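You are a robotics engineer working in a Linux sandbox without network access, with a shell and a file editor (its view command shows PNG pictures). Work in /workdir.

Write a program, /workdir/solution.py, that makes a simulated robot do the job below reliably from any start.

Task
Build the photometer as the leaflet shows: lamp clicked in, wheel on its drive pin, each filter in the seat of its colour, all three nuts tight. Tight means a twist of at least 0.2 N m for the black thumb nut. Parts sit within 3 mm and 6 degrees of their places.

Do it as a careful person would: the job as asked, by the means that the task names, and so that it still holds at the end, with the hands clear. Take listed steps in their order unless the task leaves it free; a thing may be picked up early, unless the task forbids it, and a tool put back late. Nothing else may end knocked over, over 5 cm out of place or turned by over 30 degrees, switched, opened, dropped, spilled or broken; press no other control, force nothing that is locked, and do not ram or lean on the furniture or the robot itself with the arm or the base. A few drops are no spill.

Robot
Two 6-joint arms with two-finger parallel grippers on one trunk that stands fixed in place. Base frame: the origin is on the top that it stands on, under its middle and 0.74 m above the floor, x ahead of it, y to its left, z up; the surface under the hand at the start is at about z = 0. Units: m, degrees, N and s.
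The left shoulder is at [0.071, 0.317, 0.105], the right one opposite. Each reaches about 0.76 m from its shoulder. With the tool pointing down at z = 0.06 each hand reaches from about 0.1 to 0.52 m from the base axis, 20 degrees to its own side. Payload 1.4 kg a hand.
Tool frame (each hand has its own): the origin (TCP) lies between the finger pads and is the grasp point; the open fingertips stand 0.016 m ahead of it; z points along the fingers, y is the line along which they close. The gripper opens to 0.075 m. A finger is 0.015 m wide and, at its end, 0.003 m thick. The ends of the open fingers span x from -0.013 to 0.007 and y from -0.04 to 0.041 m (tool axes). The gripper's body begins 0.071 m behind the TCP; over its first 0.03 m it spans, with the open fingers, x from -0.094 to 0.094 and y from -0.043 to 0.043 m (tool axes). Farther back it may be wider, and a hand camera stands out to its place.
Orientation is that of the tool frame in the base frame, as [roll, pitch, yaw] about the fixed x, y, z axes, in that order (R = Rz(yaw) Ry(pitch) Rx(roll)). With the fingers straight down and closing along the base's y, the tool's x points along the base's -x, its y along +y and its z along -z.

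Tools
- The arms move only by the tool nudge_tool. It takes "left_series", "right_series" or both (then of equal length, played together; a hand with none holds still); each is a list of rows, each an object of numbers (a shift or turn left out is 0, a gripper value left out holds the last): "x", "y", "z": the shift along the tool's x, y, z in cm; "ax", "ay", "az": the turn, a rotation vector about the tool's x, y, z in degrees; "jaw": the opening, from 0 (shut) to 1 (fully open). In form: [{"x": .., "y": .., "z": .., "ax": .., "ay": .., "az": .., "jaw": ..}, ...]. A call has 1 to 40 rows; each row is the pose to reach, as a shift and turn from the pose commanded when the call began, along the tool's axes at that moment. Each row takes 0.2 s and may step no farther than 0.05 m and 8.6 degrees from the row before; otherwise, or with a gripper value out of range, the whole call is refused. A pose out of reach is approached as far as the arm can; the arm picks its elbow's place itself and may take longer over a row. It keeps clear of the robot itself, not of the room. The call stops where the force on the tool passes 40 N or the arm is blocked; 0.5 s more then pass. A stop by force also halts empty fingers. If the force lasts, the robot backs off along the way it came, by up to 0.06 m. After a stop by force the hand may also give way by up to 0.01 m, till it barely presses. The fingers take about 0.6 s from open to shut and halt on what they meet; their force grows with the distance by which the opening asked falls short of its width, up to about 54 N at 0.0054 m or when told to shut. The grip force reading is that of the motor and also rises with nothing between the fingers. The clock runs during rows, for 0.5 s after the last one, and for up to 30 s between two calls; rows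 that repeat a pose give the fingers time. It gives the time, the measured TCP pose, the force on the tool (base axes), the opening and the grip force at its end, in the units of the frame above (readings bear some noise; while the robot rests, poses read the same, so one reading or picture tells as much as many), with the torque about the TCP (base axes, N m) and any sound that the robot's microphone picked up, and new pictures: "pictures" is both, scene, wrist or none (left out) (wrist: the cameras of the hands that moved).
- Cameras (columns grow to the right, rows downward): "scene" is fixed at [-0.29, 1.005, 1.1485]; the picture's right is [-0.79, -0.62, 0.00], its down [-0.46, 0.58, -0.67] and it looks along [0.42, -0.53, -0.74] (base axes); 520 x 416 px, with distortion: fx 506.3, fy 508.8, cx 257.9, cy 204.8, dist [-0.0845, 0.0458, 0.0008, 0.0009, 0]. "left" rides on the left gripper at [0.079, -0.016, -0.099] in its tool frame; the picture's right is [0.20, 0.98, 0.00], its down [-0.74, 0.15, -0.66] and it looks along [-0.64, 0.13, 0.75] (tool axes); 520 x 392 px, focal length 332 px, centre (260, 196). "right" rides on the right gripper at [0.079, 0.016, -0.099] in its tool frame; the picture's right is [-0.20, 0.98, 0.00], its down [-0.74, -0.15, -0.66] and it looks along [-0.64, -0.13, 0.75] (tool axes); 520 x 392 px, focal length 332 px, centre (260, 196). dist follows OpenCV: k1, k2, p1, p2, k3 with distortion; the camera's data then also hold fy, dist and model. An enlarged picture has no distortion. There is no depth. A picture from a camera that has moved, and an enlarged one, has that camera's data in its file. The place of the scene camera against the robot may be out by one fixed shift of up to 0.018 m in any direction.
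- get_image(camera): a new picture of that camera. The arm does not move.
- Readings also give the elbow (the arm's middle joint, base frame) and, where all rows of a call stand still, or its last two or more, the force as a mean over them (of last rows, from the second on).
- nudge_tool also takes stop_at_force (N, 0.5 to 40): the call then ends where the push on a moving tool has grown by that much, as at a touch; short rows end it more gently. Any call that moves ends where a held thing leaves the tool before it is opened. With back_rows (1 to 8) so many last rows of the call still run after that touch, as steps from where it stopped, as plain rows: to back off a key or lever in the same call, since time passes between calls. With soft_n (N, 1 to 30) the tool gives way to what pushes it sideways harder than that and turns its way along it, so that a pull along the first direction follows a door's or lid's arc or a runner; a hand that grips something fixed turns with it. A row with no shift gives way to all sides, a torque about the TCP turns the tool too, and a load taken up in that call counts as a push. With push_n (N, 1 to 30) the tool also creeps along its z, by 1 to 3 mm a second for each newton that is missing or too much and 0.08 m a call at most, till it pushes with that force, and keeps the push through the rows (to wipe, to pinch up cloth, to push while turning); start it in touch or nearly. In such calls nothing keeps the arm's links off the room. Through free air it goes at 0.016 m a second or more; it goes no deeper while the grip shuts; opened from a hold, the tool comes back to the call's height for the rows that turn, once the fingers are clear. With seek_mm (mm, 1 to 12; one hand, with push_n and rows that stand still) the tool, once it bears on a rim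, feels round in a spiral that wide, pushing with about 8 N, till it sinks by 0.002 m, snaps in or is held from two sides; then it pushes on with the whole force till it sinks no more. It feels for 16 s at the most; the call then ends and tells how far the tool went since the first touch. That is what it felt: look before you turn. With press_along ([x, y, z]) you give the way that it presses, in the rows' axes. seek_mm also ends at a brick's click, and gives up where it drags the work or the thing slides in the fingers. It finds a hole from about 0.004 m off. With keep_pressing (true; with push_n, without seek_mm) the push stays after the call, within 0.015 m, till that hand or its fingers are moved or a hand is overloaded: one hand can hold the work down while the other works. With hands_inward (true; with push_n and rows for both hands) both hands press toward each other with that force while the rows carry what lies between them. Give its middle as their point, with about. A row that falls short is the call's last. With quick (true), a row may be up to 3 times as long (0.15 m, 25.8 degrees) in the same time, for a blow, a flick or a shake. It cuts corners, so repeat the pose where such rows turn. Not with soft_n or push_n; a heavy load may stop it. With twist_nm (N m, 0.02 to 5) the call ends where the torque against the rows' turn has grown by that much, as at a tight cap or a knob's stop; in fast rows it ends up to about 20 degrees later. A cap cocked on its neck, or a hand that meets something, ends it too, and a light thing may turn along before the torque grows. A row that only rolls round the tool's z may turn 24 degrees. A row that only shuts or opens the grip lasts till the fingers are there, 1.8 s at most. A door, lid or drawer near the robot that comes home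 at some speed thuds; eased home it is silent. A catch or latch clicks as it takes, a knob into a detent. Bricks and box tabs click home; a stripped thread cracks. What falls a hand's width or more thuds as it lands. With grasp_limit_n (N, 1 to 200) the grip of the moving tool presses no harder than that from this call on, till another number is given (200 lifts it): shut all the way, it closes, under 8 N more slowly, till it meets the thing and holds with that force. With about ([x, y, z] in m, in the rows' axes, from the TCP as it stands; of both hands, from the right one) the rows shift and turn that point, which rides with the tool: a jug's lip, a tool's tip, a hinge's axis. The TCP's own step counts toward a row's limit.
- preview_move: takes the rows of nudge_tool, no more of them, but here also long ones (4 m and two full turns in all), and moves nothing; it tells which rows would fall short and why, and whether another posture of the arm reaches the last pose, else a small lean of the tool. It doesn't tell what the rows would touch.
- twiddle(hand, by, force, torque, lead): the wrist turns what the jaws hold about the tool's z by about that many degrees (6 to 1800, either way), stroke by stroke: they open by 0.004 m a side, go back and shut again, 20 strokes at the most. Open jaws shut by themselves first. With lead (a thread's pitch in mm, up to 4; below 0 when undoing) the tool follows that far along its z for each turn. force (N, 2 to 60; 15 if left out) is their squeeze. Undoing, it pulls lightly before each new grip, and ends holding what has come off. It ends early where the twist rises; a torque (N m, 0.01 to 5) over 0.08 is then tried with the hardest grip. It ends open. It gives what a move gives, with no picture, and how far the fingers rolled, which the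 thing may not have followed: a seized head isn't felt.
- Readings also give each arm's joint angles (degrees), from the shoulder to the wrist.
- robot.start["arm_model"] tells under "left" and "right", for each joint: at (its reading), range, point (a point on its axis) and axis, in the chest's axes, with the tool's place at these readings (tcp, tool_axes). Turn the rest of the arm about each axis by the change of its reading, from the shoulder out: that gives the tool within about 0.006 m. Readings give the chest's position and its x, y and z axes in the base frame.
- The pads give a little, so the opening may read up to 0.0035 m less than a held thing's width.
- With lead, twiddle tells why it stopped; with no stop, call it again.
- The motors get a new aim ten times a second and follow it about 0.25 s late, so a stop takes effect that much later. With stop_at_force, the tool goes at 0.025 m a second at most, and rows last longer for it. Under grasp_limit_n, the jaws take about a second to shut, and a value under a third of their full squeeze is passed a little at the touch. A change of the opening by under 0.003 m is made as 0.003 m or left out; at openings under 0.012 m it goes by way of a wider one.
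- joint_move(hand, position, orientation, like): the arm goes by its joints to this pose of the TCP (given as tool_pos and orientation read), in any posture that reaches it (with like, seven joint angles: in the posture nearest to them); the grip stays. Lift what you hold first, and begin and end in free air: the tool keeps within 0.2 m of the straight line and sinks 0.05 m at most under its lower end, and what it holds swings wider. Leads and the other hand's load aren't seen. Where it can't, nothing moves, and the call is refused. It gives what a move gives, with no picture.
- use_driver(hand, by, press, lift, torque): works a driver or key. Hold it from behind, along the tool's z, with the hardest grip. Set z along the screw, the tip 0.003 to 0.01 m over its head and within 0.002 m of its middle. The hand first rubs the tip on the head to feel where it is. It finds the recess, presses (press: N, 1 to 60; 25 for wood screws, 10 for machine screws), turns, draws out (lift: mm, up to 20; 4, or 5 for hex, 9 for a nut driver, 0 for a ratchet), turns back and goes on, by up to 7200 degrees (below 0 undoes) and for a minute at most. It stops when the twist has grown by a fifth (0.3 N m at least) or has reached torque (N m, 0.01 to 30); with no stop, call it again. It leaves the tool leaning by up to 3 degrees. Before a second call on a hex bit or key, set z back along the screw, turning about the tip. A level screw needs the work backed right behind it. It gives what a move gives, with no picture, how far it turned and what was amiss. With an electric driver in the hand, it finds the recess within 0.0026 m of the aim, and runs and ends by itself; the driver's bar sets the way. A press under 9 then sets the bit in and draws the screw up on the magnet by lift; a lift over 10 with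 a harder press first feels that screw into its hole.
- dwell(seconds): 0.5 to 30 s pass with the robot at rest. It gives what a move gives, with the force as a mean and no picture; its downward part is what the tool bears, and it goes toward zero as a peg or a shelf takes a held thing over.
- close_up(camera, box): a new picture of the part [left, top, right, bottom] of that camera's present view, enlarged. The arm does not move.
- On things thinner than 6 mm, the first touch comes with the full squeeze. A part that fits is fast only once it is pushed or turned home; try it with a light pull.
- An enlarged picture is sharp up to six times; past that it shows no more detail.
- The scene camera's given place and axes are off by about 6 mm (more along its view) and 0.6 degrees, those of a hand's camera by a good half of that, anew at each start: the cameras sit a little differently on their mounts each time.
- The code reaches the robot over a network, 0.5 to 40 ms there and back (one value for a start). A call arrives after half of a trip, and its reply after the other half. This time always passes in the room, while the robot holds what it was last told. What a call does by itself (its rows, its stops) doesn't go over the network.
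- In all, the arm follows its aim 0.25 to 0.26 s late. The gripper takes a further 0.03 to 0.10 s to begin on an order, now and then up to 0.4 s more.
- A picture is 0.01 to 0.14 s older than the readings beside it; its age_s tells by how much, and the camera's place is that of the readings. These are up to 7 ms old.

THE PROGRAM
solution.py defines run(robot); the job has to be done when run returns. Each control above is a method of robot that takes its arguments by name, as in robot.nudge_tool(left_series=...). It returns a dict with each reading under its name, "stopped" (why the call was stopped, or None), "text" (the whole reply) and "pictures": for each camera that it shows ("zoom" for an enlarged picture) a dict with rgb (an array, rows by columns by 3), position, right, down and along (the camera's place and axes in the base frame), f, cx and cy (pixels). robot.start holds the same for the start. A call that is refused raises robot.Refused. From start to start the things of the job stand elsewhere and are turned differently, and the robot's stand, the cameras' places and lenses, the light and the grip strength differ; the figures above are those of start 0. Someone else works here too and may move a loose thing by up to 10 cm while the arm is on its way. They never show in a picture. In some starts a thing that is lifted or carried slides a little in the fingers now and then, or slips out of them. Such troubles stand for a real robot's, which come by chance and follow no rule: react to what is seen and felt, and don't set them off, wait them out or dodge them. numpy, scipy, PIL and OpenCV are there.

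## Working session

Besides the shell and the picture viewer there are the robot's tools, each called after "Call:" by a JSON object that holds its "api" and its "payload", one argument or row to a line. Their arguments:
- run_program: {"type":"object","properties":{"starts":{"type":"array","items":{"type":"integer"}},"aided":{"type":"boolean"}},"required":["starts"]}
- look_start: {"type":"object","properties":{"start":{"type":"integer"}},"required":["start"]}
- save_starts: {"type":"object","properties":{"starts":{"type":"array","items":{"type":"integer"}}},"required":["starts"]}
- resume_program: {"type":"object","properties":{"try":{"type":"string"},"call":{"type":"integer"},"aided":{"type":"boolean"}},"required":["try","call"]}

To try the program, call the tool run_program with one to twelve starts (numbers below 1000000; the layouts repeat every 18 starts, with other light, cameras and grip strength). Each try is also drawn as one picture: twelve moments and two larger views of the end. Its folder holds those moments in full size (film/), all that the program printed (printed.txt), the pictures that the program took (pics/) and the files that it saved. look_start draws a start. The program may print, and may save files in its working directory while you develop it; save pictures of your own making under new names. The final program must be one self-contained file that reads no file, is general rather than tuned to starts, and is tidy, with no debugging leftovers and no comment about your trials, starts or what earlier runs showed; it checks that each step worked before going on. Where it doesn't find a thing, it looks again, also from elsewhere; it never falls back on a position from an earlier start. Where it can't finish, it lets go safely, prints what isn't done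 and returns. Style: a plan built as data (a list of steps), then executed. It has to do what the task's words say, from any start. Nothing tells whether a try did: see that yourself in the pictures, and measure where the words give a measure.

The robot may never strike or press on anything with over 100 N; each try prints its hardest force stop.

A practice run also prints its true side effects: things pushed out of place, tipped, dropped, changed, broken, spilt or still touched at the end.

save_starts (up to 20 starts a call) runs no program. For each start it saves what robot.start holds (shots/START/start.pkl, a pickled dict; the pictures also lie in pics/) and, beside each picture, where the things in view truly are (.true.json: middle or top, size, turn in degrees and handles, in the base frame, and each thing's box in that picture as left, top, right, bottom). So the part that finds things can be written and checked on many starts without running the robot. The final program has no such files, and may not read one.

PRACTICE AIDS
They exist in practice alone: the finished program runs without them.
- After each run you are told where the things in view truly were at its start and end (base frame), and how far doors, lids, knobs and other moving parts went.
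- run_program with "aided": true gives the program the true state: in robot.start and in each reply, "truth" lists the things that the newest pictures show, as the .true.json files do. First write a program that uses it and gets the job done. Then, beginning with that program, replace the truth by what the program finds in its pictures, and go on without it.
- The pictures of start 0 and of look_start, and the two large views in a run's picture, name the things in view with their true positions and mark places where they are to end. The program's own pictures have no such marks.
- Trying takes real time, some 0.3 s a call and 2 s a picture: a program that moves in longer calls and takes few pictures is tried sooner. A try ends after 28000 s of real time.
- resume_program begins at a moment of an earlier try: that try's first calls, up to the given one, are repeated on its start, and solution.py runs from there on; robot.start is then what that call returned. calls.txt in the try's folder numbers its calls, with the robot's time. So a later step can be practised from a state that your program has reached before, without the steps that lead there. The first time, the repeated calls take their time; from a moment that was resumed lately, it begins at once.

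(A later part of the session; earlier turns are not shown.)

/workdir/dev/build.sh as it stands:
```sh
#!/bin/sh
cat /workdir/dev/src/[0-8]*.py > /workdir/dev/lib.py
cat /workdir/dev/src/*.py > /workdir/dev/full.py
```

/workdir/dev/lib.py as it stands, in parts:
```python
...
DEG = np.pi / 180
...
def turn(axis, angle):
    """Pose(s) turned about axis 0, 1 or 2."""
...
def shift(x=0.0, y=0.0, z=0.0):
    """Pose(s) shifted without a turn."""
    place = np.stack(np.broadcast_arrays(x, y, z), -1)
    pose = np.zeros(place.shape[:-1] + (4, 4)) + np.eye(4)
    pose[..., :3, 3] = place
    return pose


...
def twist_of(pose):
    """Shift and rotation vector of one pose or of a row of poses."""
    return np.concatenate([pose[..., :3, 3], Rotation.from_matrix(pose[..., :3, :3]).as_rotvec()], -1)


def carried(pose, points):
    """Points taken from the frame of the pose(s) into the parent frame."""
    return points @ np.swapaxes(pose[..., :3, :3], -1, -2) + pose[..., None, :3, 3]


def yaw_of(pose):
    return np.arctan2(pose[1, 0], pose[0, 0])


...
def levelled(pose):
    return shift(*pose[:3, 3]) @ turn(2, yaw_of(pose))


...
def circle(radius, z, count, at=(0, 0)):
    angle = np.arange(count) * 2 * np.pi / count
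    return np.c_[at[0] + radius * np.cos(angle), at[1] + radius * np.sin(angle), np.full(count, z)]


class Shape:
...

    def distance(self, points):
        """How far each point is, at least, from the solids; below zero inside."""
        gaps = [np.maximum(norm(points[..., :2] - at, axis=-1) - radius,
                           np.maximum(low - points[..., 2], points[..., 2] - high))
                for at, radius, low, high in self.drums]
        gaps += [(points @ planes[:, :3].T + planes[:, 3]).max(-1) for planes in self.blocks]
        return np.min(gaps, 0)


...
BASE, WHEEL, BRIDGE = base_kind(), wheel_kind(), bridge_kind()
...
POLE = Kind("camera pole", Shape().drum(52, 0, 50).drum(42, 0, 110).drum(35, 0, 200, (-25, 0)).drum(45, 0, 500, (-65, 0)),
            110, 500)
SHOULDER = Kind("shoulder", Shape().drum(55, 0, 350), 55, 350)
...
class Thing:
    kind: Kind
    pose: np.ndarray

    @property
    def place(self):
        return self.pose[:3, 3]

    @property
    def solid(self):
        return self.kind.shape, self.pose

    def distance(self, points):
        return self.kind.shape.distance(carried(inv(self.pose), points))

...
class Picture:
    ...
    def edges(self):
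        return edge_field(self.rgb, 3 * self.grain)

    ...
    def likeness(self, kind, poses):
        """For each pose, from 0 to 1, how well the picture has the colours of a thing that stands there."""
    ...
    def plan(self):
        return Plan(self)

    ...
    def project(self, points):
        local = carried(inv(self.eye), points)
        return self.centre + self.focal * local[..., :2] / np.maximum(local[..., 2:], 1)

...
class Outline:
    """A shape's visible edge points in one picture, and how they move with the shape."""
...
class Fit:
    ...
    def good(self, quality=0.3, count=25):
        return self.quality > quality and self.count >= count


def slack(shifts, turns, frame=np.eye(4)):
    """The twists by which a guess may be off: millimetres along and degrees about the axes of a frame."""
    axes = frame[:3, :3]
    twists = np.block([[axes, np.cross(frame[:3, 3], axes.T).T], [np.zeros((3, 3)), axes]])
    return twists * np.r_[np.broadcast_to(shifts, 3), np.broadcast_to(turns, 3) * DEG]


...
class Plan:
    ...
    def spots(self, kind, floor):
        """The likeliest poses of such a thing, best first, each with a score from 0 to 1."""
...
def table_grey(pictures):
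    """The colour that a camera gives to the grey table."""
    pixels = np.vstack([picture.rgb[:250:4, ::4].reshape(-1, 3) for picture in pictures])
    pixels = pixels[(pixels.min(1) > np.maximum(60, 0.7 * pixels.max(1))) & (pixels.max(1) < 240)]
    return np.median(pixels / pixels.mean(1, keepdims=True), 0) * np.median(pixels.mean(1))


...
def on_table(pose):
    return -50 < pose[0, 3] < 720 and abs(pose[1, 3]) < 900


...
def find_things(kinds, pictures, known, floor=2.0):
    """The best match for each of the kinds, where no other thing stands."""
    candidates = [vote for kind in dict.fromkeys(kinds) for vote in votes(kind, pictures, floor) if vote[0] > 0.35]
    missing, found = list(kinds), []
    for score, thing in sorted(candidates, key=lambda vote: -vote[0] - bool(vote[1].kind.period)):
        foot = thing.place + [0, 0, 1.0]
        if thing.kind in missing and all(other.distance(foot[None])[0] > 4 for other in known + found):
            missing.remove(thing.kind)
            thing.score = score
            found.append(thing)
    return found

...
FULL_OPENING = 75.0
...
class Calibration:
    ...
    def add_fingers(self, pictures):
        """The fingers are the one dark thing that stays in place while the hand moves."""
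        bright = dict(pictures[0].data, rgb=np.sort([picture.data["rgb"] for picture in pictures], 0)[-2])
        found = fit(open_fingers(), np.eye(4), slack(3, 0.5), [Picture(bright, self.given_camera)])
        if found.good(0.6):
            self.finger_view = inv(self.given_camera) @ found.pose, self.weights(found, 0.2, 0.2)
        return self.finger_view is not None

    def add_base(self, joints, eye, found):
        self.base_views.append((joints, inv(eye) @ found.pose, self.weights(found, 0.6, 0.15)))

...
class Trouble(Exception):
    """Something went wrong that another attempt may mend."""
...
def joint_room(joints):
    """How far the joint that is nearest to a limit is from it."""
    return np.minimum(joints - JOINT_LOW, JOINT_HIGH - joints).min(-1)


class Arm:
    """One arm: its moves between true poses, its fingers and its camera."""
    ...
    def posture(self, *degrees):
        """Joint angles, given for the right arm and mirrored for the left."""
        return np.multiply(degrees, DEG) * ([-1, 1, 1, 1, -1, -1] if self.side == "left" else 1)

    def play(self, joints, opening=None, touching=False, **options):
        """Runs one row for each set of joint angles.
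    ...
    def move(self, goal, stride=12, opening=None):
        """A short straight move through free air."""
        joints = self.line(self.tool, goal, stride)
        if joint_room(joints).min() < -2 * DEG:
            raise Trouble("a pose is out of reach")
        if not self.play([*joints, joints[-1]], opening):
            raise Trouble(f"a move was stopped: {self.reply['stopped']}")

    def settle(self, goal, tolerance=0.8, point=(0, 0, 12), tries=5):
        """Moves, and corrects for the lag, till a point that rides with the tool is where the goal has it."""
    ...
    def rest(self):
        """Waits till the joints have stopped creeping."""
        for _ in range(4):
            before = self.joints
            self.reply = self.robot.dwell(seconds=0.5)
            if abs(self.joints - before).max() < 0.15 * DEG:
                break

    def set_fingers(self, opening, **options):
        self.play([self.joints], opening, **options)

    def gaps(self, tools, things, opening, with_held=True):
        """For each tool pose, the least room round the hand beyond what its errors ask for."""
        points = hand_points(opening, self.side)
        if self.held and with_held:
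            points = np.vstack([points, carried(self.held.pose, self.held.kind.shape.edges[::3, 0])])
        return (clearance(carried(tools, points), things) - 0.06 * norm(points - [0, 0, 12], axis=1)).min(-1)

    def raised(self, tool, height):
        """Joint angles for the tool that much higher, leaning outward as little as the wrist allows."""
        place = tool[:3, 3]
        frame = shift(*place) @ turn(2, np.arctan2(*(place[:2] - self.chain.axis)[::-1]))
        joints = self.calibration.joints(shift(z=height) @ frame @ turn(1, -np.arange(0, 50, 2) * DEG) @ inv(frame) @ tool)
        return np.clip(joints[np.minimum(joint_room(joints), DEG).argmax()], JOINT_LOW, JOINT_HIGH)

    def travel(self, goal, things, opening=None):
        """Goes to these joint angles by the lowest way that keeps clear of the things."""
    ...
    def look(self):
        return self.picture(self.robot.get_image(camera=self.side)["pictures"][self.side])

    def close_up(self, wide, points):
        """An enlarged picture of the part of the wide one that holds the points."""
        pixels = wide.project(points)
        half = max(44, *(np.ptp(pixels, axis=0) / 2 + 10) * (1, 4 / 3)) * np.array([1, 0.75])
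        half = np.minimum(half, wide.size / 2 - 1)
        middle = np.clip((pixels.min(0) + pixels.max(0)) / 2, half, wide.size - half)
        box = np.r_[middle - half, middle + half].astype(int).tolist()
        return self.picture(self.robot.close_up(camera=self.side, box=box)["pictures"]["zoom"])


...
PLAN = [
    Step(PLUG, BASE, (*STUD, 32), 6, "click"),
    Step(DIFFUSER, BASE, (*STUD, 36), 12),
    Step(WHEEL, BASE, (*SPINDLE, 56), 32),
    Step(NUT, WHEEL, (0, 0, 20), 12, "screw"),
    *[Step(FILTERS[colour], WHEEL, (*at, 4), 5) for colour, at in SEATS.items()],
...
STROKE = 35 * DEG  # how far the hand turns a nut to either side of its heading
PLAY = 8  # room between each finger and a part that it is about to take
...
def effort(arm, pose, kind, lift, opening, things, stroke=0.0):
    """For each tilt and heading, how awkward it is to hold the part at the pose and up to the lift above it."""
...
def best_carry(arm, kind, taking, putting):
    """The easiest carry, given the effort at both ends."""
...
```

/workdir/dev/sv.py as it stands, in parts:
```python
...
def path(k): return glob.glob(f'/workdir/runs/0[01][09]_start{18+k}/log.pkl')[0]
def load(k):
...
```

```bash
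cd /workdir/dev; python3 - <<'E'
s=open('src/45_moves.py').read()
i=s.index('    def close_up(')
s=s[:i]+'''    def close_up(self, points):
        """An enlarged picture of the part of the view that holds the points."""
        view = self.picture(self.robot.start["pictures"][self.side])
        pixels = view.project(points)
        half = max(44, *(np.ptp(pixels, axis=0) / 2 + 12) * (1, 4 / 3)) * np.array([1, 0.75])
        half = np.minimum(half, view.size / 2 - 1)
        middle = np.clip((pixels.min(0) + pixels.max(0)) / 2, half, view.size - half)
        box = np.r_[middle - half, middle + half].astype(int).tolist()
        return self.picture(self.robot.close_up(camera=self.side, box=box)["pictures"]["zoom"])

    def viewpoints(self, point, things, count):
        """Joint angles, as unlike each other as may be, from which the camera sees the point above the fingers."""
        bearing = np.arctan2(*(point[:2] - self.chain.axis)[::-1]) / DEG
        low, high = (bearing - 40, -25, 40, 40, -25, -112), (bearing + 40, 60, 140, 84, 25, 112)
        joints = np.random.default_rng(0).uniform(low, high, (30000, 6)) * DEG
        tools = self.calibration.tool(joints)
        sight = carried(inv(tools @ self.calibration.camera), point[None])[:, 0]
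        across, down, away = sight[:, 0] / sight[:, 2], sight[:, 1] / sight[:, 2], sight[:, 2]
        fine = ((away > 0) & (abs(across) < 0.3) & (abs(down + 0.3) < 0.13) & (joint_room(joints) > 3 * DEG)
                & (tools[:, 2, 3] > 150) & (tools[:, 0, 3] < 420) & (tools[:, 2, 2] < -0.8))
        near = np.flatnonzero(fine)[np.argsort(away[fine])[:150]]
        joints = joints[near[self.gaps(tools[near], things, FULL_OPENING) > 25]] if len(near) else joints[:0]
        chosen = list(joints[:1])
        while 0 < len(chosen) < min(count, len(joints)):
            unlike = norm((joints[:, None] - chosen) * (2, 1, 1, 1, 2, 1), axis=2).min(1)
            chosen.append(joints[unlike.argmax()])
        return sorted(chosen, key=lambda each: each[5])
'''
open('src/45_moves.py','w').write(s)
s=open('src/20_things.py').read()
s=s.replace('''    def distance(self, points):
        return self.kind''','''    @property
    def points(self):
        return carried(self.pose, self.kind.shape.edges[:, 0])

    def distance(self, points):
        return self.kind''')
open('src/20_things.py','w').write(s)
s=open('src/35_finding.py').read()
s=s.replace("            thing.score = score\n","")
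s+='''

def find_base(picture, guess=None):
    """The base's fit in a picture whose camera may be some degrees off, or None."""
    guesses = [pose for _, pose in picture.plan.spots(BASE, 0)[:2] if on_table(pose)] if guess is None else [guess]
    for pose in guesses:
        laid = fit(BASE.shape, pose, slack((3, 3, 10) if guess is None else 10, 2), [picture], margin=5)
        if laid.good(0.6, 150):
            return fit(BASE.shape, laid.pose, slack(3, 2), [picture], margin=5)
    return None
'''
open('src/35_finding.py','w').write(s)
E
cat > src/60_builder.py <<'E'


# --------------------------------------------------------------- the builder

PARKED = (-50, -10, 75, 85, 0, 110)  # joint angles of the right arm, in degrees
SURVEY = ([(bearing, -10, 75, 85, 0, 110) for bearing in (-50, -20, 10, 40)]
          + [(bearing, -15, 85, 85, 10, -110) for bearing in (55, 20, -15, -50)])
GAP = 14  # how far over its first touch a part is lined up


class Builder:
    """Knows where everything is, and carries out the steps."""

    def __init__(self, robot):
        self.arms = [Arm(robot, side) for side in ("left", "right")]
        self.fixed = [Thing(POLE, np.eye(4))] + [Thing(SHOULDER, shift(*arm.chain.axis)) for arm in self.arms]
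        self.built, self.loose = [], []

    def room(self, without=None):
        return [thing for thing in self.fixed + self.built + self.loose if thing is not without]

    def piece(self, kind):
        return next(thing for thing in self.built if thing.kind is kind)

    def park(self, arm):
        if abs(arm.joints - arm.posture(*PARKED)).max() > 10 * DEG:
            arm.travel(arm.posture(*PARKED), self.room())

    def take_turn(self, arm):
        for other in self.arms:
            if other is not arm:
                self.park(other)

    # ---- looking round

    def tour(self, arm, stops):
        """(arm, joint angles, picture data) for each stop."""
        self.take_turn(arm)
        shots = []
        for stop in stops:
            arm.travel(stop, self.room(), FULL_OPENING)
            arm.rest()
            shots.append((arm, arm.joints, arm.look().data))
        return shots

    def get_bearings(self):
        """Finds the base, calibrates both arms on it, and finds the loose parts."""
        for arm in self.arms:
            arm.travel(np.r_[arm.joints[0], arm.TUCKED, 0], self.room())
        shots, base = [], None
        for arm in self.arms:
            own = self.tour(arm, [arm.posture(*stop) for stop in SURVEY])
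            shots += own
            arm.grey = table_grey([arm.picture(data) for _, _, data in own])
            pictures = [arm.picture(data, joints) for _, joints, data in own]
            if not arm.calibration.add_fingers(pictures):
                raise Trouble(f"the {arm.side} camera does not show its fingers")
            for (_, joints, _), picture in zip(own, pictures):
                found = find_base(picture)
                if found:
                    arm.calibration.add_base(joints, picture.eye, found)
                    base = shift(*found.pose[:2, 3]) @ turn(2, yaw_of(found.pose))
        if base is None:
            raise Trouble("the base is not in sight")
        self.built = [Thing(BASE, base)]
        self.calibrate()
        for arm in self.arms[::-1]:
            self.take_turn(arm)
            for stop in arm.viewpoints(self.piece(BASE).place + (0, 0, 45), self.room(), 6):
                shots += self.tour(arm, [stop])
                picture = arm.picture(shots[-1][2])
                found = find_base(picture, self.piece(BASE).pose) or find_base(picture)
                if found:
                    arm.calibration.add_base(arm.joints, picture.eye, found)
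                    self.calibrate()
        pictures = [arm.picture(data, joints, FULL_OPENING) for arm, joints, data in shots]
        self.loose = find_things([step.kind for step in PLAN], pictures, self.built + self.fixed)

    def calibrate(self):
        base = self.piece(BASE)
        base.pose = calibrate([arm.calibration for arm in self.arms], base.pose)

    # ---- taking

    def choose(self, step):
        """The loose part for the step and the easiest way to carry it."""
        options = []
        for thing in self.loose:
            if thing.kind is step.kind:
                room, width = self.room(thing), step.kind.grip[0]
                stroke = STROKE * (step.fastening == "screw")
                for arm in self.arms:
                    taking = effort(arm, thing.pose, step.kind, 25, width + 2 * PLAY, room)
                    putting = effort(arm, self.target(step), step.kind, step.travel + GAP, width + PLAY, room, stroke)
                    options.append((thing, best_carry(arm, step.kind, taking, putting)))
        return min(options, key=lambda option: option[1].cost)

    def target(self, step):
        return self.piece(step.guide).pose @ shift(*step.at)

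    def measure(self, arm, thing, error, close):
        """Updates the pose of a standing thing from a picture."""
        picture = arm.close_up(thing.points) if close else arm.look()
        others = [other.solid for other in self.room(thing) if norm(other.place - thing.place) < 150]
        laid = fit(thing.kind.shape, thing.pose, slack((error, error, 2), (0.3, 0.3, error)), [picture], others, 1)
        if not laid.good(0.45) or picture.likeness(thing.kind, laid.pose[None])[0] < 0.35:
            raise Trouble(f"the {thing.kind.name} is not where it was")
        thing.pose = levelled(laid.pose) if thing.kind.period else thing.pose @ shift(*(inv(thing.pose) @ laid.pose)[:3, 3])

    def take(self, thing, carry):
        arm, kind, (width, tips) = carry.arm, thing.kind, thing.kind.grip
        self.take_turn(arm)
        arm.travel(arm.raised(thing.pose @ carry.grip, max(80, kind.height + 25) - tips), self.room(), width + 2 * PLAY)
        arm.rest()
        self.measure(arm, thing, 6, close=False)
        self.measure(arm, thing, 1.5, close=True)
        arm.move(arm.calibration.tool(arm.raised(thing.pose @ carry.grip, kind.height - tips + 10)))
        arm.move(arm.calibration.tool(arm.raised(thing.pose @ carry.grip, kind.height - tips + 6)))
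        self.measure(arm, thing, 1.5, close=True)
        arm.move(shift(z=4) @ thing.pose @ carry.grip, 6)
        arm.settle(thing.pose @ carry.grip)
        arm.set_fingers(0, grasp_limit_n=40)
        if abs(arm.opening - width + 1.5) > 3.5:
            raise Trouble(f"the fingers did not get the {kind.name}")
        held = inv(arm.tool) @ thing.pose
        held[1, 3] = 0
        arm.held = Thing(kind, held)
        self.loose.remove(thing)
        arm.move(shift(z=25) @ arm.tool, 8)

    # ---- putting

    def line_up(self, arm, step, spin, error):
        """Looks at the held part and at the guide, and returns the part's place as this arm sees it."""
        guide, held = self.piece(step.guide), arm.held
        part = Thing(held.kind, arm.tool @ held.pose)
        entry = Thing(held.kind, shift(z=step.travel) @ self.target(step))
        wide, close = arm.look(), arm.close_up(np.vstack([part.points, entry.points]))
        pads = inv(held.pose) @ shift(z=10)
        laid = fit(part.kind.shape, part.pose, slack((error, 0.5, error), (0.7, 2 * error, 1), pads), [close], (), 0.7)
        if not laid.good(0.35):
            raise Trouble(f"the {part.kind.name} is not seen in the hand")
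        part.pose = laid.pose if part.kind.period else laid.pose @ turn(2, -twist_of(inv(part.pose) @ laid.pose)[5])
        held.pose = inv(arm.tool) @ part.pose
        others = [thing.solid for thing in self.built if thing is not guide] + [part.solid]
        seen = fit(guide.kind.shape, guide.pose, slack(1.5, (0.3, 0.3, 0.5), shift(*step.at)), [wide, close], others, 1.5)
        if not seen.good(0.35):
            raise Trouble(f"the {guide.kind.name} is not seen")
        return seen.pose @ shift(*step.at) @ turn(2, spin)

    def bring(self, step, carry):
        """Holds the part just over its place, and returns that place."""
        arm = carry.arm
        place = self.target(step) @ turn(2, carry.spin)

        def tool(gap):
            return shift(z=step.travel + gap) @ place @ inv(arm.held.pose)

        arm.travel(arm.raised(tool(GAP), 8), self.room())
        arm.move(tool(GAP))
        place = self.line_up(arm, step, carry.spin, 2)
        arm.settle(tool(8), 1.5, arm.held.place)
        place = self.line_up(arm, step, carry.spin, 0.7)
        arm.move(tool(5), 4)
        arm.settle(tool(3), 0.6, arm.held.place)
        return place
E
cat > hooks.py <<'E'
"""development hooks: log calls, fits and overlays"""
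import numpy as np,time,os,pickle,cv2,inspect,re
np.set_printoptions(precision=1,suppress=True,linewidth=200)
class Dev:
    def __init__(s,robot,M,overlays=True):
        s.r=robot;s.M=M;s.start=robot.start;s.f=open('log.txt','w',buffering=1);s.n=0;s.t=0;s.k=0;s.t0=time.time();s.truth={};s.calls=[];os.makedirs('ov',exist_ok=True);s.keep(robot.start)
        fit0=M.fit;names={id(k.shape):k.name for k in [M.BASE]+[st.kind for st in M.PLAN]}
        def fit(shape,guess,spread,pictures,others=(),margin=2.0):
            F=fit0(shape,guess,spread,pictures,others,margin);who=inspect.stack(0)[1].function
            if who not in('sightings','find_base','add_fingers') or (who=='find_base' and F.quality>.6):
                d=M.twist_of(M.inv(guess)@F.pose);d[:3]=F.pose[:3,3]-guess[:3,3];d[3:]/=M.DEG;s.k+=1
                s.say(f'  fit{s.k} {who} {names.get(id(shape))} q{F.quality:.2f} n{F.count} at{F.pose[:3,3]} d{d}')
                if overlays and who!='find_base':
                    ims=[]
                    for p in pictures:
                        im=p.data['rgb'].copy()
                        for x,y in M.Outline(p,shape,F.pose,others,margin).pixels: cv2.circle(im,(int(round(x)),int(round(y))),1,(255,0,255),-1)
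                        ims.append(cv2.resize(im,(520,392)))
                    cv2.imwrite(f'ov/{s.k}.jpg',np.hstack(ims)[...,::-1]);pickle.dump((names.get(id(shape)),guess,spread,[(p.eye,p.hand[1],p.hand[0].blocks,p.grey,dict(p.data,rgb=cv2.imencode('.png',p.data['rgb'])[1])) for p in pictures],[(names.get(id(a)),b) for a,b in others],margin),open(f'ov/{s.k}.pkl','wb'))
            return F
        M.fit=fit
    def say(s,*a): print(*a,file=s.f)
    def keep(s,o):
        for t in o.get('truth') or []: s.truth[t['name'],tuple(t['centre'])]=t
    def __getattr__(s,n):
        f=getattr(s.r,n)
        def g(**k):
            o=f(**k);s.n+=1;s.t=o.get('time_s',s.t);s.last=o;s.keep(o);who=[x.function for x in inspect.stack(0)[1:4]]
            h=k.get('hand') or ('left' if 'left_series' in k else 'right' if 'right_series' in k else None)
            if h:
                rows=k.get(h+'_series');ex={a:b for a,b in k.items() if 'series' not in a and a!='hand'}
                odd=[l for l in o['text'].split('\n') if l and not re.match(r'(left_|right_|chest |time_s|truth)',l)]
                s.say(f"#{s.n} {s.t:.0f}s {h[0]} {'<'.join(w for w in who if w!='play')} {len(rows) if rows else n} p{1000*np.array(o[h+'_tool_pos'])} F{np.array(o[h+'_wrist_force'])} T{np.round(o[h+'_ft_torque'],2).tolist()} o{1000*o[h+'_opening']:.1f}",ex or '',*[l[:300] for l in odd])
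            return o
        return g
E
cat > /workdir/solution.py <<'E'
import sys; sys.path.insert(0,'/workdir/dev')
import lib as M,hooks,pickle,time
from lib import *
def run(robot):
    r=hooks.Dev(robot,M);b=Builder(r)
    b.get_bearings()
    r.say('base',b.built[0].place,[(t.kind.name,t.place) for t in b.loose],[a.calibration.zeros/DEG for a in b.arms],[len(a.calibration.base_views) for a in b.arms],time.time()-r.t0)
    for a in b.arms: a.robot=None
    pickle.dump(([(a.calibration,a.grey) for a in b.arms],b.built[0].pose,[(t.kind.name,t.pose) for t in b.loose],r.n),open('bearings.pkl','wb'))
    for a in b.arms: a.robot=r
    step=PLAN[0];thing,carry=b.choose(step);arm=carry.arm;b.take(thing,carry);place=b.bring(step,carry)
    r.say('above',twist_of(inv(place)@arm.tool@arm.held.pose))
    for z in (3,0,-3,-6,-9,-12,-15,-18):
        arm.play(arm.calibration.joints(shift(z=z)@place@inv(arm.held.pose))[None],touching=z<3);r.say(z,twist_of(inv(place)@arm.tool@arm.held.pose))
    arm.close_up(carried(place,circle(25,8,8)))
    print('calls',r.n,'wall',time.time()-r.t0)
E
sh build.sh
```

```text
(no output)
```

Call:
{"api": "run_program", "payload": {
  "starts": [18,21,26]
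}}

```text
start 18: the program ran to its end; ended at 197 s after 123 calls; force stops 0; side effects: ph base is still touched; ph lamp is still touched; picture: runs/013_start18/film.png
truly, at the start (base frame, m): white lamp diffuser middle [0.372, -0.059, 0.011], turned -126.0 degrees; filter wheel middle [0.441, 0.468, 0.01], turned -36.0 degrees; red colour filter middle [0.238, 0.467, 0.012], turned -74.0 degrees; orange colour filter middle [0.174, 0.5, 0.012], turned -74.0 degrees; yellow colour filter middle [0.21, 0.563, 0.012], turned -74.0 degrees; green colour filter middle [0.202, 0.404, 0.012], turned -74.0 degrees; blue colour filter middle [0.252, 0.419, 0.012], turned -74.0 degrees; purple colour filter middle [0.188, 0.452, 0.012], turned -74.0 degrees; white colour filter middle [0.224, 0.515, 0.012], turned -74.0 degrees; spacer tube middle [0.343, -0.1, 0.028], turned -126.0 degrees; spacer tube middle [0.314, -0.14, 0.028], turned -126.0 degrees; blue vial bridge middle [0.463, -0.283, 0.012], turned 89.0 degrees; brown standard vial middle [0.5, -0.063, 0.027], turned -14.0 degrees; black sensor hood middle [0.361, 0.668, 0.031], turned 41.0 degrees; brass lamp plug middle [0.359, 0.012, 0.012], turned -126.0 degrees; black thumb nut middle [0.33, -0.029, 0.012], turned -126.0 degrees
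truly, at the end (base frame, m): white lamp diffuser middle [0.372, -0.059, 0.011], turned -126.0 degrees; filter wheel middle [0.441, 0.468, 0.01], turned -36.0 degrees; red colour filter middle [0.238, 0.467, 0.012], turned -74.0 degrees; orange colour filter middle [0.174, 0.5, 0.012], turned -74.0 degrees; yellow colour filter middle [0.21, 0.563, 0.012], turned -74.0 degrees; teal colour filter middle [0.16, 0.548, 0.012], turned -74.0 degrees; blue colour filter middle [0.252, 0.419, 0.012], turned -74.0 degrees; white colour filter middle [0.224, 0.515, 0.012], turned -74.0 degrees; spacer tube middle [0.343, -0.1, 0.028], turned -126.0 degrees; spacer tube middle [0.314, -0.14, 0.028], turned -126.0 degrees; blue vial bridge middle [0.463, -0.283, 0.012], turned 89.0 degrees; brown standard vial middle [0.5, -0.063, 0.027], turned -14.0 degrees; black sensor hood middle [0.361, 0.668, 0.031], turned 41.0 degrees; brass lamp plug middle [0.335, 0.182, 0.04], turned 66.0 degrees; black thumb nut middle [0.33, -0.029, 0.012], turned -126.0 degrees; black thumb nut middle [0.301, -0.069, 0.012], turned -126.0 degrees
calls 123 wall 267.37396454811096

start 21: the program crashed; ended at 174 s after 100 calls; force stops 0; side effects: none; picture: runs/013_start21/film.png
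truly, at the start (base frame, m): white lamp diffuser middle [0.191, -0.03, 0.011], turned -88.0 degrees; filter wheel middle [0.443, 0.45, 0.01], turned -35.0 degrees; red colour filter middle [0.287, 0.474, 0.012], turned -85.0 degrees; orange colour filter middle [0.231, 0.52, 0.012], turned -85.0 degrees; yellow colour filter middle [0.279, 0.574, 0.012], turned -85.0 degrees; green colour filter middle [0.239, 0.42, 0.012], turned -85.0 degrees; teal colour filter middle [0.227, 0.57, 0.012], turned -85.0 degrees; blue colour filter middle [0.291, 0.424, 0.012], turned -85.0 degrees; purple colour filter middle [0.235, 0.47, 0.012], turned -85.0 degrees; white colour filter middle [0.283, 0.524, 0.012], turned -85.0 degrees; spacer tube middle [0.193, -0.08, 0.028], turned -88.0 degrees; spacer tube middle [0.195, -0.13, 0.028], turned -88.0 degrees; blue vial bridge middle [0.541, -0.021, 0.012], turned 110.0 degrees; brown standard vial middle [0.407, -0.213, 0.027], turned -144.0 degrees; black sensor hood middle [0.49, 0.622, 0.031], turned -27.0 degrees; brass lamp plug middle [0.138, 0.018, 0.012], turned -88.0 degrees
truly, at the end (base frame, m): white lamp diffuser middle [0.191, -0.03, 0.011], turned -88.0 degrees; teal colour filter middle [0.227, 0.57, 0.012], turned -85.0 degrees; blue colour filter middle [0.291, 0.424, 0.012], turned -85.0 degrees; spacer tube middle [0.193, -0.08, 0.028], turned -88.0 degrees; spacer tube middle [0.195, -0.13, 0.028], turned -88.0 degrees; blue vial bridge middle [0.541, -0.021, 0.012], turned 110.0 degrees; brass lamp plug middle [0.138, 0.018, 0.012], turned -88.0 degrees; black thumb nut middle [0.139, -0.032, 0.012], turned -88.0 degrees; black thumb nut middle [0.141, -0.082, 0.012], turned -88.0 degrees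; black thumb nut middle [0.143, -0.132, 0.012], turned -88.0 degrees; steel parts tray middle [0.166, -0.056, 0.006], turned -88.0 degrees; photometer base middle [0.335, 0.2, 0.05], turned -90.0 degrees
Traceback (most recent call last):
  File "solution.py", line 11, in run
    step=PLAN[0];thing,carry=b.choose(step);arm=carry.arm;b.take(thing,carry);place=b.bring(step,carry)
                                                          ~~~~~~^^^^^^^^^^^^^
  File "/workdir/dev/lib.py", line 1125, in take
    self.measure(arm, thing, 1.5, close=True)
    ~~~~~~~~~~~~^^^^^^^^^^^^^^^^^^^^^^^^^^^^^
  File "/workdir/dev/lib.py", line 1113, in measure
    raise Trouble(f"the {thing.kind.name} is not where it was")
lib.Trouble: the lamp plug is not where it was

start 26: the program ran to its end; ended at 208 s after 128 calls; force stops 0; side effects: ph base is still touched; ph lamp is still touched; picture: runs/013_start26/film.png
truly, at the start (base frame, m): white lamp diffuser middle [0.338, -0.563, 0.011], turned -97.0 degrees; filter wheel middle [0.396, -0.076, 0.01], turned -39.0 degrees; red colour filter middle [0.21, -0.05, 0.012], turned -64.0 degrees; orange colour filter middle [0.142, -0.027, 0.012], turned -64.0 degrees; yellow colour filter middle [0.167, 0.041, 0.012], turned -64.0 degrees; green colour filter middle [0.185, -0.117, 0.012], turned -64.0 degrees; teal colour filter middle [0.12, 0.018, 0.012], turned -64.0 degrees; blue colour filter middle [0.232, -0.095, 0.012], turned -64.0 degrees; purple colour filter middle [0.163, -0.072, 0.012], turned -64.0 degrees; white colour filter middle [0.189, -0.004, 0.012], turned -64.0 degrees; spacer tube middle [0.332, -0.612, 0.028], turned -97.0 degrees; spacer tube middle [0.327, -0.662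, 0.028], turned -97.0 degrees; blue vial bridge middle [0.126, -0.56, 0.012], turned 170.0 degrees; brown standard vial middle [0.543, -0.602, 0.027], turned -85.0 degrees; black sensor hood middle [0.45, 0.062, 0.031], turned -106.0 degrees; brass lamp plug middle [0.293, -0.507, 0.012], turned -97.0 degrees
truly, at the end (base frame, m): white lamp diffuser middle [0.338, -0.563, 0.011], turned -97.0 degrees; filter wheel middle [0.396, -0.076, 0.01], turned -39.0 degrees; red colour filter middle [0.21, -0.05, 0.012], turned -64.0 degrees; orange colour filter middle [0.142, -0.027, 0.012], turned -64.0 degrees; yellow colour filter middle [0.167, 0.041, 0.012], turned -64.0 degrees; green colour filter middle [0.185, -0.117, 0.012], turned -64.0 degrees; teal colour filter middle [0.12, 0.018, 0.012], turned -64.0 degrees; blue colour filter middle [0.232, -0.095, 0.012], turned -64.0 degrees; purple colour filter middle [0.163, -0.072, 0.012], turned -64.0 degrees; white colour filter middle [0.189, -0.004, 0.012], turned -64.0 degrees; spacer tube middle [0.332, -0.612, 0.028], turned -97.0 degrees; spacer tube middle [0.327, -0.662, 0.028], turned -97.0 degrees; blue vial bridge middle [0.126, -0.56, 0.012], turned 170.0 degrees; brown standard vial middle [0.543, -0.602, 0.027], turned -85.0 degrees; black sensor hood middle [0.45, 0.062, 0.031], turned -106.0 degrees; brass lamp plug middle [0.335, -0.318, 0.04], turned 113.0 degrees
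calls 128 wall 282.25183939933777
```

```bash
cd /workdir/runs; grep -v 'rest\|tour' 013_start18/log.txt | cut -c1-330 | tail -52; echo; tail -12 013_start21/log.txt | cut -c1-250; tail -22 013_start26/log.txt | cut -c1-250
```

```text
  fit24 find_base base q0.94 n450 at[321.  203.1   2.7] d[-0. -0.  0.  0. -0. -0.]
  fit25 find_base base q0.90 n366 at[321.  196.4   1.2] d[-0.3 -3.5  1.2  0.7  0.2 -0.2]
  fit26 find_base base q0.90 n366 at[321.  196.4   1.2] d[ 0. -0.  0.  0.  0. -0.]
  fit27 find_base base q0.91 n417 at[323.2 197.8   0.4] d[ 0.2 -0.8  0.4 -0.1 -0.1 -0. ]
  fit28 find_base base q0.91 n417 at[323.2 197.8   0.4] d[ 0. -0. -0. -0. -0. -0.]
  fit29 find_base base q0.95 n338 at[322.3 196.6   0.8] d[-0.4 -2.   0.8 -0.  -0.  -0. ]
  fit30 find_base base q0.95 n338 at[322.3 196.6   0.8] d[-0.  0. -0. -0.  0. -0.]
  fit31 find_base base q0.92 n359 at[324.6 196.8   1.1] d[ 1.4 -1.6  1.1  0.2  0.  -0.2]
  fit32 find_base base q0.92 n359 at[324.6 196.8   1.1] d[-0.  0. -0. -0. -0.  0.]
  fit33 find_base base q0.89 n340 at[322.9 196.3   0.7] d[-0.2 -1.9  0.7  0.3 -0.2 -0.1]
  fit34 find_base base q0.89 n340 at[322.9 196.3   0.7] d[ 0.  0.  0.  0. -0. -0.]
base [323.1 198.1   0. ] [('bridge', array([ 451.5, -287.7,    0.8])), ('wheel', array([429.2, 467.5,   0.6])), ('teal filter', array([146.7, 549.1,   0.6])), ('hood', array([349.2, 669.5,   2.3])), ('purple filter', array([175.7, 451.7,   1.7])), ('spacer', array([ 302.4, -143.2,   -0.7])), ('diffuser', array([360.6, -61.4,   1
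#90 168s l travel<take 23 p[355.1  -0.5 101.4] F[-1.9  1.2  0.2] T[-0.05, 0.01, -0.04] o33.8  left joints allow a turn about the tool's z of: [210.0, -30.0]
  fit35 measure lamp plug q0.89 n104 at[345.7   9.7   3.2] d[-2.7  0.8  2.5 -0.  -0.1  0. ]
  fit36 measure lamp plug q0.97 n104 at[345.4   9.3   4.6] d[-0.3 -0.4  1.4  0.  -0.1 -0. ]
#95 172s l move<take 6 p[352.1   3.8  47.6] F[-1.5  2.8  0.2] T[0.0, 0.06, -0.05] o33.8  left joints allow a turn about the tool's z of: [210.0, -30.0]
#96 173s l move<take 2 p[354.9   2.7  43.5] F[-3.9  2.9  0. ] T[-0.06, 0.07, -0.04] o33.8  left joints allow a turn about the tool's z of: [210.0, -30.0]
  fit37 measure lamp plug q0.95 n104 at[345.7   8.8   4.2] d[ 0.4 -0.5 -0.4 -0.  -0.1  0. ]
#98 174s l move<take 4 p[357.    0.4  31.3] F[-1.2  1.2  1.6] T[0.01, 0.08, -0.01] o33.8  left joints allow a turn about the tool's z of: [210.0, -30.0]
#99 175s l move<settle 2 p[355.8   1.4  24.8] F[-0.7 -0.7  1.9] T[0.01, 0.03, 0.02] o33.8  left joints allow a turn about the tool's z of: [210.0, -30.0]
#100 176s l move<settle 2 p[356.1   2.6  24.6] F[ 1.1 -0.8  1.2] T[0.03, -0.01, 0.02] o33.8  left joints allow a turn about the tool's z of: [210.0, -30.0]
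#101 177s l move<settle 2 p[353.6   1.8  22.9] F[ 5.  -3.8 -0.9] T[0.02, 0.02, 0.04] o33.8  left joints allow a turn about the tool's z of: [210.0, -30.0]
#102 178s l move<settle 2 p[354.6   1.8  24.2] F[ 1.9 -1.7 -2.1] T[0.05, 0.02, 0.02] o33.8  left joints allow a turn about the tool's z of: [210.0, -30.0]
#103 179s l move<settle 2 p[354.4   1.3  24.7] F[ 0.8 -0.1 -2.2] T[0.0, -0.03, 0.04] o33.8  left joints allow a turn about the tool's z of: [210.0, -30.0]
#104 180s l set_fingers<take 1 p[356.9  -0.2  27.3] F[ 2.4 -1.5 -0.2] T[0.02, -0.04, 0.04] o16.9 {'grasp_limit_n': 40} left joints allow a turn about the tool's z of: [210.0, -30.0]
#105 182s l move<take 5 p[357.6  -1.7  51.5] F[ 0.9 -1.2 -2.6] T[-0.02, -0.07, 0.04] o16.9  left joints allow a turn about the tool's z of: [210.0, -30.0]
#106 187s l travel<bring 23 p[334.3 173.3  85.8] F[ 0.6 -0.5 -0.8] T[0.03, 0.05, 0.04] o16.9  left joints allow a turn about the tool's z of: [20.0, -220.0]
#107 188s l move<bring 2 p[337.4 171.1  77.6] F[-1.1  0.1  1.2] T[0.02, 0.06, 0.03] o16.9  left joints allow a turn about the tool's z of: [20.0, -220.0]
  fit38 line_up lamp plug q0.91 n66 at[323.  179.4  55.3] d[-0.  -0.2  2.  -0.7  0.1 -0. ]
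  fit39 line_up base q0.88 n369 at[323.2 197.9  -0.1] d[ 0.1 -0.2 -0.1  0.  -0.1  0. ]
#110 189s l move<settle 2 p[338.2 171.7  68.5] F[-0.6 -1.4  1.6] T[0.01, 0.08, 0.04] o16.9  left joints allow a turn about the tool's z of: [20.0, -220.0]
  fit40 line_up lamp plug q0.91 n66 at[323.8 180.1  46.3] d[-0.   0.1  0.1 -0.2 -0.1  0. ]
  fit41 line_up base q0.87 n338 at[323.2 198.3  -0.3] d[ 0.1  0.2 -0.3  0.1 -0.1  0.1]
#113 190s l move<bring 2 p[338.6 173.1  64.5] F[ 2.2 -2.1  1.8] T[0.09, 0.03, 0.06] o16.9  left joints allow a turn about the tool's z of: [20.0, -220.0]
#114 191s l move<settle 2 p[338.  172.2  62.6] F[ 2.2 -2.   0.6] T[0.04, 0.05, -0.02] o16.9  left joints allow a turn about the tool's z of: [20.0, -220.0]
above [-0.3  0.1  8.7  0.  -0.  -0. ]
#115 192s l run<<module> 1 p[336.9 171.4  58.8] F[ 0.9 -1.5  7.9] T[0.01, 0.1, -0.08] o16.9  left joints allow a turn about the tool's z of: [20.0, -220.0]
3 [ 0.8  0.7  4.8  0.  -0.  -0. ]
#116 193s l run<<module> 1 p[337.1 172.1  57.1] F[-0.6 -1.2 11. ] T[-0.01, 0.15, -0.03] o16.9  left joints allow a turn about the tool's z of: [20.0, -220.0]
0 [ 0.4 -0.   3.1 -0.   0.  -0. ]
#117 193s l run<<module> 1 p[336.9 172.2  55.5] F[-1.6 -2.4 14.3] T[-0.04, 0.2, 0.0] o16.9  left joints allow a turn about the tool's z of: [20.0, -220.0]
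-3 [ 0.5 -0.3  1.5 -0.   0.  -0. ]
#118 194s l run<<module> 1 p[336.9 172.3  52.8] F[-0.9 -1.7 16.3] T[0.05, 0.17, -0.03] o16.9  left joints allow a turn about the tool's z of: [20.0, -220.0] heard: snap
-6 [ 0.4 -0.3 -1.2 -0.   0.  -0. ]
#119 195s l run<<module> 1 p[337.2 172.6  51.2] F[-3.3 -2.6 18.5] T[0.01, 0.24, -0.07] o17.1  left joints allow a turn about the tool's z of: [20.0, -220.0]
-9 [ 0.  -0.6 -2.8 -0.   0.  -0. ]
#120 195s l run<<module> 1 p[336.8 172.6  49.3] F[-0.8 -3.6 23.3] T[0.06, 0.37, 0.01] o16.9  left joints allow a turn about the tool's z of: [20.0, -220.0]
-12 [ 0.4 -0.7 -4.7 -0.   0.  -0. ]
#121 196s l run<<module> 1 p[335.3 173.7  47.4] F[-2.7 -2.7 25.2] T[0.06, 0.42, -0.02] o16.9  left joints allow a turn about the tool's z of: [20.0, -220.0]
-15 [ 1.7 -2.1 -6.6 -0.   0.  -0. ]
#122 197s l run<<module> 1 p[334.7 174.1  44.8] F[-3.  -3.6 27.7] T[0.15, 0.52, 0.05] o16.9  left joints allow a turn about the tool's z of: [20.0, -220.0]
-18 [ 2.3 -2.7 -9.1 -0.   0.  -0. ]

  fit33 find_base base q0.93 n424 at[336.1 205.2   0.5] d[ 1.2 -0.1  0.5  0.1 -0.1  0.1]
  fit34 find_base base q0.93 n424 at[336.1 205.2   0.5] d[0. 0. 0. 0. 0. 0.]
#91 136s l travel<tour 6 p[335.1 294.9 263. ] F[-2.1 -1.  -3.8] T[0.02, -0.02, 0.08] o75.0  left joints allow a turn about the tool's z of: [0.0, -240.0]
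  fit35 find_base base q0.85 n366 at[334.6 202.8  -0. ] d[-0.3 -2.4 -0.  -0.  -0.3 -0.3]
  fit36 find_base base q0.85 n366 at[334.6 202.7  -0. ] d[-0. -0. -0. -0. -0.  0.]
base [335.3 205.1   0. ] [('wheel', array([443.6, 456.2,   1.4])), ('bridge', array([543.3, -15.6,   0. ])), ('thumb nut', array([139.2, -27.1,   3.6])), ('thumb nut', array([ 142.8, -127.9,    2.7])), ('thumb nut', array([141.6, -78.4,   4.4])), ('v
#94 170s l travel<take 12 p[128.7  18.  105.7] F[-0.4  2.3  0.6] T[-0.02, 0.05, -0.03] o34.4  left joints allow a turn about the tool's z of: [80.0, -160.0]
  fit37 measure lamp plug q0.86 n104 at[136.6  19.8   1. ] d[ 1.2 -2.5  0.5 -0.1 -0.1  0. ]
  fit38 measure lamp plug q0.92 n104 at[136.8  21.5   5.4] d[ 0.2  1.7  4.4 -0.2  0.2 -0. ]
#98 173s l move<take 6 p[139.1  20.6  48.9] F[-1.6  0.5  2. ] T[0.03, 0.06, 0.0] o34.4  left joints allow a turn about the tool's z of: [80.0, -160.0]
#99 174s l move<take 2 p[137.3  20.2  45.9] F[ 1.1 -1.7  1.1] T[0.04, 0.03, -0.05] o34.4  left joints allow a turn about the tool's z of: [80.0, -160.0]
  fit39 measure lamp plug q0.93 n105 at[136.1  21.    5.8] d[-0.8 -0.5  0.4 -0.3  0.2 -0. ]
#115 198s r move<settle 2 p[ 335.1 -321.4   59.9] F[ 3.7 -0.7  1.5] T[0.05, 0.02, 0.0] o16.8  right joints allow a turn about the tool's z of: [20.0, -220.0]
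#116 199s r move<settle 2 p[ 335.4 -321.5   60. ] F[ 0.2  0.4 -1.8] T[0.0, 0.03, -0.02] o16.8  right joints allow a turn about the tool's z of: [20.0, -220.0]
#117 200s r move<settle 2 p[ 336.5 -321.8   61.2] F[ 4.4 -0.2  0.9] T[-0.03, 0.04, -0.04] o16.8  right joints allow a turn about the tool's z of: [20.0, -220.0]
#118 201s r move<settle 2 p[ 337.  -320.8   60.7] F[-4.4  0.7 -0.8] T[0.01, 0.02, -0.05] o16.8  right joints allow a turn about the tool's z of: [30.0, -220.0]
#119 202s r move<settle 2 p[ 337.7 -321.8   61.4] F[-2.9  1.5 -2.2] T[-0.03, 0.0, 0.01] o16.8  right joints allow a turn about the tool's z of: [30.0, -220.0]
above [-1.   1.5  9.6  0.   0.  -0. ]
#120 203s r run<<module> 1 p[ 336.  -320.8   56.7] F[ 2.6 -2.5  7.8] T[-0.01, 0.04, 0.0] o16.8  right joints allow a turn about the tool's z of: [30.0, -220.0]
3 [ 0.1 -0.3  5.   0.  -0.   0. ]
#121 203s r run<<module> 1 p[ 336.  -320.5   55. ] F[-0.5 -1.5 10.8] T[-0.03, 0.11, -0.04] o16.8  right joints allow a turn about the tool's z of: [30.0, -220.0]
0 [-0.  -0.5  3.3  0.  -0.   0. ]
#122 204s r run<<module> 1 p[ 335.6 -320.6   53.5] F[-1.4 -1.8 15.4] T[-0.04, 0.16, -0.03] o16.8  right joints allow a turn about the tool's z of: [30.0, -220.0]
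-3 [ 0.3 -0.7  1.8  0.   0.   0. ]
#123 205s r run<<module> 1 p[ 335.7 -320.9   50.7] F[-1.5 -1.8 15.7] T[-0.03, 0.15, -0.02] o16.8  right joints allow a turn about the tool's z of: [30.0, -220.0] heard: snap
-6 [ 0.3 -0.5 -1.  -0.   0.   0. ]
#124 206s r run<<module> 1 p[ 335.7 -320.7   49.1] F[-1.5 -3.2 20.3] T[-0.06, 0.18, 0.03] o17.0  right joints allow a turn about the tool's z of: [30.0, -220.0]
-9 [ 0.1 -0.6 -2.6 -0.   0.   0. ]
#125 206s r run<<module> 1 p[ 335.4 -320.4   47.1] F[-0.6 -4.1 23.8] T[-0.01, 0.28, 0.01] o17.0  right joints allow a turn about the tool's z of: [30.0, -220.0]
-12 [ 0.2 -1.1 -4.6 -0.   0.   0. ]
#126 207s r run<<module> 1 p[ 333.2 -320.    44.4] F[-1.3 -4.2 26.5] T[0.02, 0.45, 0.03] o17.0  right joints allow a turn about the tool's z of: [30.0, -220.0]
-15 [ 2.  -2.6 -7.2 -0.   0.   0. ]
#127 208s r run<<module> 1 p[ 333.  -320.    42.8] F[-0.4 -5.1 32.1] T[-0.04, 0.51, 0.06] o17.0  right joints allow a turn about the tool's z of: [30.0, -220.0]
-18 [ 2.1 -2.8 -8.7 -0.   0.   0. ]
```

```bash
cd /workdir; cat > solution.py <<'E'
import sys; sys.path.insert(0,'/workdir/dev')
import lib as M,hooks,pickle,time
from lib import *
def run(robot):
    h='left';out={}
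    def rec(o): return np.r_[1000*np.array(o[h+'_tool_pos']),np.array(o[h+'_joint angles'])[[0,1,3,4,5,6]],o[h+'_wrist_force'],o['time_s']]
    go=lambda rows,**k:rec(robot.nudge_tool(left_series=rows,**k))
    go([{'z':-2},{'z':-3}])
    out['zero1']=[go([{}]) for _ in range(14)]
    out['zero5']=[go([{}]*5) for _ in range(10)]
    out['dwell']=[rec(robot.dwell(seconds=.5)) for _ in range(3)]
    out['tiny']=[go([{'z':.01}]) for _ in range(14)]
    go([{'z':-2}]);go([{'z':.3}])
    out['mm1']=[go([{'z':.1}]) for _ in range(14)]
    go([{'z':-2}]);go([{'z':.3}])
    out['mm1stop']=[go([{'z':.1}],stop_at_force=30) for _ in range(14)]
    out['updown']=[go([{'z':-1},{'z':-1},{'z':-.5},{},{}]) for _ in range(12)]
    out['jaw']=[go([{'jaw':0}]) for _ in range(8)]
    pickle.dump(out,open('noise.pkl','wb'))
E
```

```text
(no output)
```

Call:
{"api": "resume_program", "payload": {
  "try": "013_start18",
  "call": 107
}}

```text
start 18: the program ran to its end; ended at 273 s after 94 calls; force stops 0; side effects: ph lamp is still touched; picture: runs/014_start18/film.png
truly, at the start (base frame, m): white lamp diffuser middle [0.372, -0.059, 0.011], turned -126.0 degrees; filter wheel middle [0.441, 0.468, 0.01], turned -36.0 degrees; red colour filter middle [0.238, 0.467, 0.012], turned -74.0 degrees; orange colour filter middle [0.174, 0.5, 0.012], turned -74.0 degrees; yellow colour filter middle [0.21, 0.563, 0.012], turned -74.0 degrees; green colour filter middle [0.202, 0.404, 0.012], turned -74.0 degrees; blue colour filter middle [0.252, 0.419, 0.012], turned -74.0 degrees; purple colour filter middle [0.188, 0.452, 0.012], turned -74.0 degrees; white colour filter middle [0.224, 0.515, 0.012], turned -74.0 degrees; spacer tube middle [0.343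, -0.1, 0.028], turned -126.0 degrees; spacer tube middle [0.314, -0.14, 0.028], turned -126.0 degrees; blue vial bridge middle [0.463, -0.283, 0.012], turned 89.0 degrees; brown standard vial middle [0.5, -0.063, 0.027], turned -14.0 degrees; black sensor hood middle [0.361, 0.668, 0.031], turned 41.0 degrees; brass lamp plug middle [0.359, 0.012, 0.012], turned -126.0 degrees; black thumb nut middle [0.33, -0.029, 0.012], turned -126.0 degrees
truly, at the end (base frame, m): white lamp diffuser middle [0.372, -0.059, 0.011], turned -126.0 degrees; filter wheel middle [0.441, 0.468, 0.01], turned -36.0 degrees; red colour filter middle [0.238, 0.467, 0.012], turned -74.0 degrees; yellow colour filter middle [0.21, 0.563, 0.012], turned -74.0 degrees; teal colour filter middle [0.16, 0.548, 0.012], turned -74.0 degrees; blue colour filter middle [0.252, 0.419, 0.012], turned -74.0 degrees; white colour filter middle [0.224, 0.515, 0.012], turned -74.0 degrees; spacer tube middle [0.343, -0.1, 0.028], turned -126.0 degrees; spacer tube middle [0.314, -0.14, 0.028], turned -126.0 degrees; blue vial bridge middle [0.463, -0.283, 0.012], turned 89.0 degrees; brown standard vial middle [0.5, -0.063, 0.027], turned -14.0 degrees; black sensor hood middle [0.361, 0.668, 0.031], turned 41.0 degrees; black thumb nut middle [0.33, -0.029, 0.012], turned -126.0 degrees; black thumb nut middle [0.301, -0.069, 0.012], turned -126.0 degrees; black thumb nut middle [0.271, -0.11, 0.012], turned -126.0 degrees; photometer base middle [0.335, 0.2, 0.05], turned -90.0 degrees
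```

```bash
cd /workdir; ls -d runs/014*; python3 - <<'E'
import pickle,glob,numpy as np
np.set_printoptions(precision=2,suppress=True,linewidth=200)
D=pickle.load(open(glob.glob('runs/014*/noise.pkl')[0],'rb'))
for k,v in D.items():
    v=np.array(v);d=np.diff(v,axis=0);print(k,'dt',d[:,-1].mean().round(2),'sd',v[:,:3].std(0),'diff sd',d[:,:3].std(0),'joint diff sd',d[:,3:9].std(0),'F sd',v[:,9:12].std(0))
    if k in('zero1','tiny','mm1','jaw'): print((v[:,:3]-v[0,:3]).T.round(1))
E
```

```text
runs/014_start18
zero1 dt 0.71 sd [0.12 0.07 0.18] diff sd [0.05 0.05 0.06] joint diff sd [0.   0.   0.03 0.   0.   0.  ] F sd [0.34 0.44 0.68]
[[ 0.   0.1  0.1  0.1  0.2  0.2  0.2  0.3  0.3  0.3  0.3  0.4  0.4  0.4]
 [ 0.   0.  -0.1 -0.1 -0.1 -0.1 -0.2 -0.2 -0.2 -0.2 -0.1 -0.1 -0.2 -0.2]
 [ 0.   0.   0.1  0.2  0.2  0.3  0.4  0.4  0.5  0.5  0.4  0.4  0.5  0.5]]
zero5 dt 1.51 sd [0.09 0.09 0.23] diff sd [0.07 0.06 0.09] joint diff sd [0.   0.03 0.   0.03 0.   0.  ] F sd [0.46 0.54 0.57]
dwell dt 1.0 sd [0. 0. 0.] diff sd [0. 0. 0.] joint diff sd [0. 0. 0. 0. 0. 0.] F sd [0.17 0.29 0.5 ]
tiny dt 0.71 sd [0.55 0.52 0.84] diff sd [0.26 0.19 0.38] joint diff sd [0.   0.   0.08 0.03 0.   0.  ] F sd [0.74 0.8  0.74]
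[[ 0.   0.   0.   0.   0.   0.  -0.1 -0.2 -0.2 -0.3 -0.3 -1.3 -1.4 -1.5]
 [ 0.   0.   0.   0.   0.   0.   0.5  0.6  0.6  0.7  0.7  1.3  1.4  1.4]
 [ 0.   0.1 -0.1 -0.1 -0.1 -0.1 -0.8 -0.8 -0.9 -0.9 -0.9 -2.2 -2.3 -2.3]]
mm1 dt 0.71 sd [0.33 0.29 3.69] diff sd [0.44 0.28 0.67] joint diff sd [0.04 0.05 0.16 0.1  0.   0.07] F sd [0.97 0.62 0.37]
[[  0.   -0.3  -0.1   0.3   0.4   0.3  -0.1   0.4  -0.1   0.5   0.    0.9   0.5   0.6]
 [  0.    0.2   0.1  -0.1  -0.1  -0.1   0.2  -0.1   0.4  -0.2  -0.5  -0.6  -0.4  -0.5]
 [  0.   -1.6  -1.6  -2.   -3.   -3.6  -5.3  -5.5  -7.1  -7.1  -8.7  -9.9 -11.5 -11.6]]
mm1stop dt 0.71 sd [0.42 0.35 4.04] diff sd [0.34 0.47 0.56] joint diff sd [0.05 0.06 0.12 0.13 0.   0.03] F sd [0.72 0.54 0.41]
updown dt 1.51 sd [0.53 0.37 0.58] diff sd [0.51 0.52 0.81] joint diff sd [0.07 0.09 0.26 0.14 0.03 0.07] F sd [1.06 0.55 0.43]
jaw dt 0.71 sd [0.13 0.12 0.19] diff sd [0.12 0.07 0.1 ] joint diff sd [0.   0.   0.03 0.   0.   0.03] F sd [0.29 0.38 0.43]
[[ 0.   0.  -0.1 -0.1  0.2  0.2  0.2  0.2]
 [ 0.   0.1  0.1  0.1  0.3  0.3  0.3  0.3]
 [ 0.   0.  -0.1 -0.1 -0.4 -0.4 -0.4 -0.5]]
```

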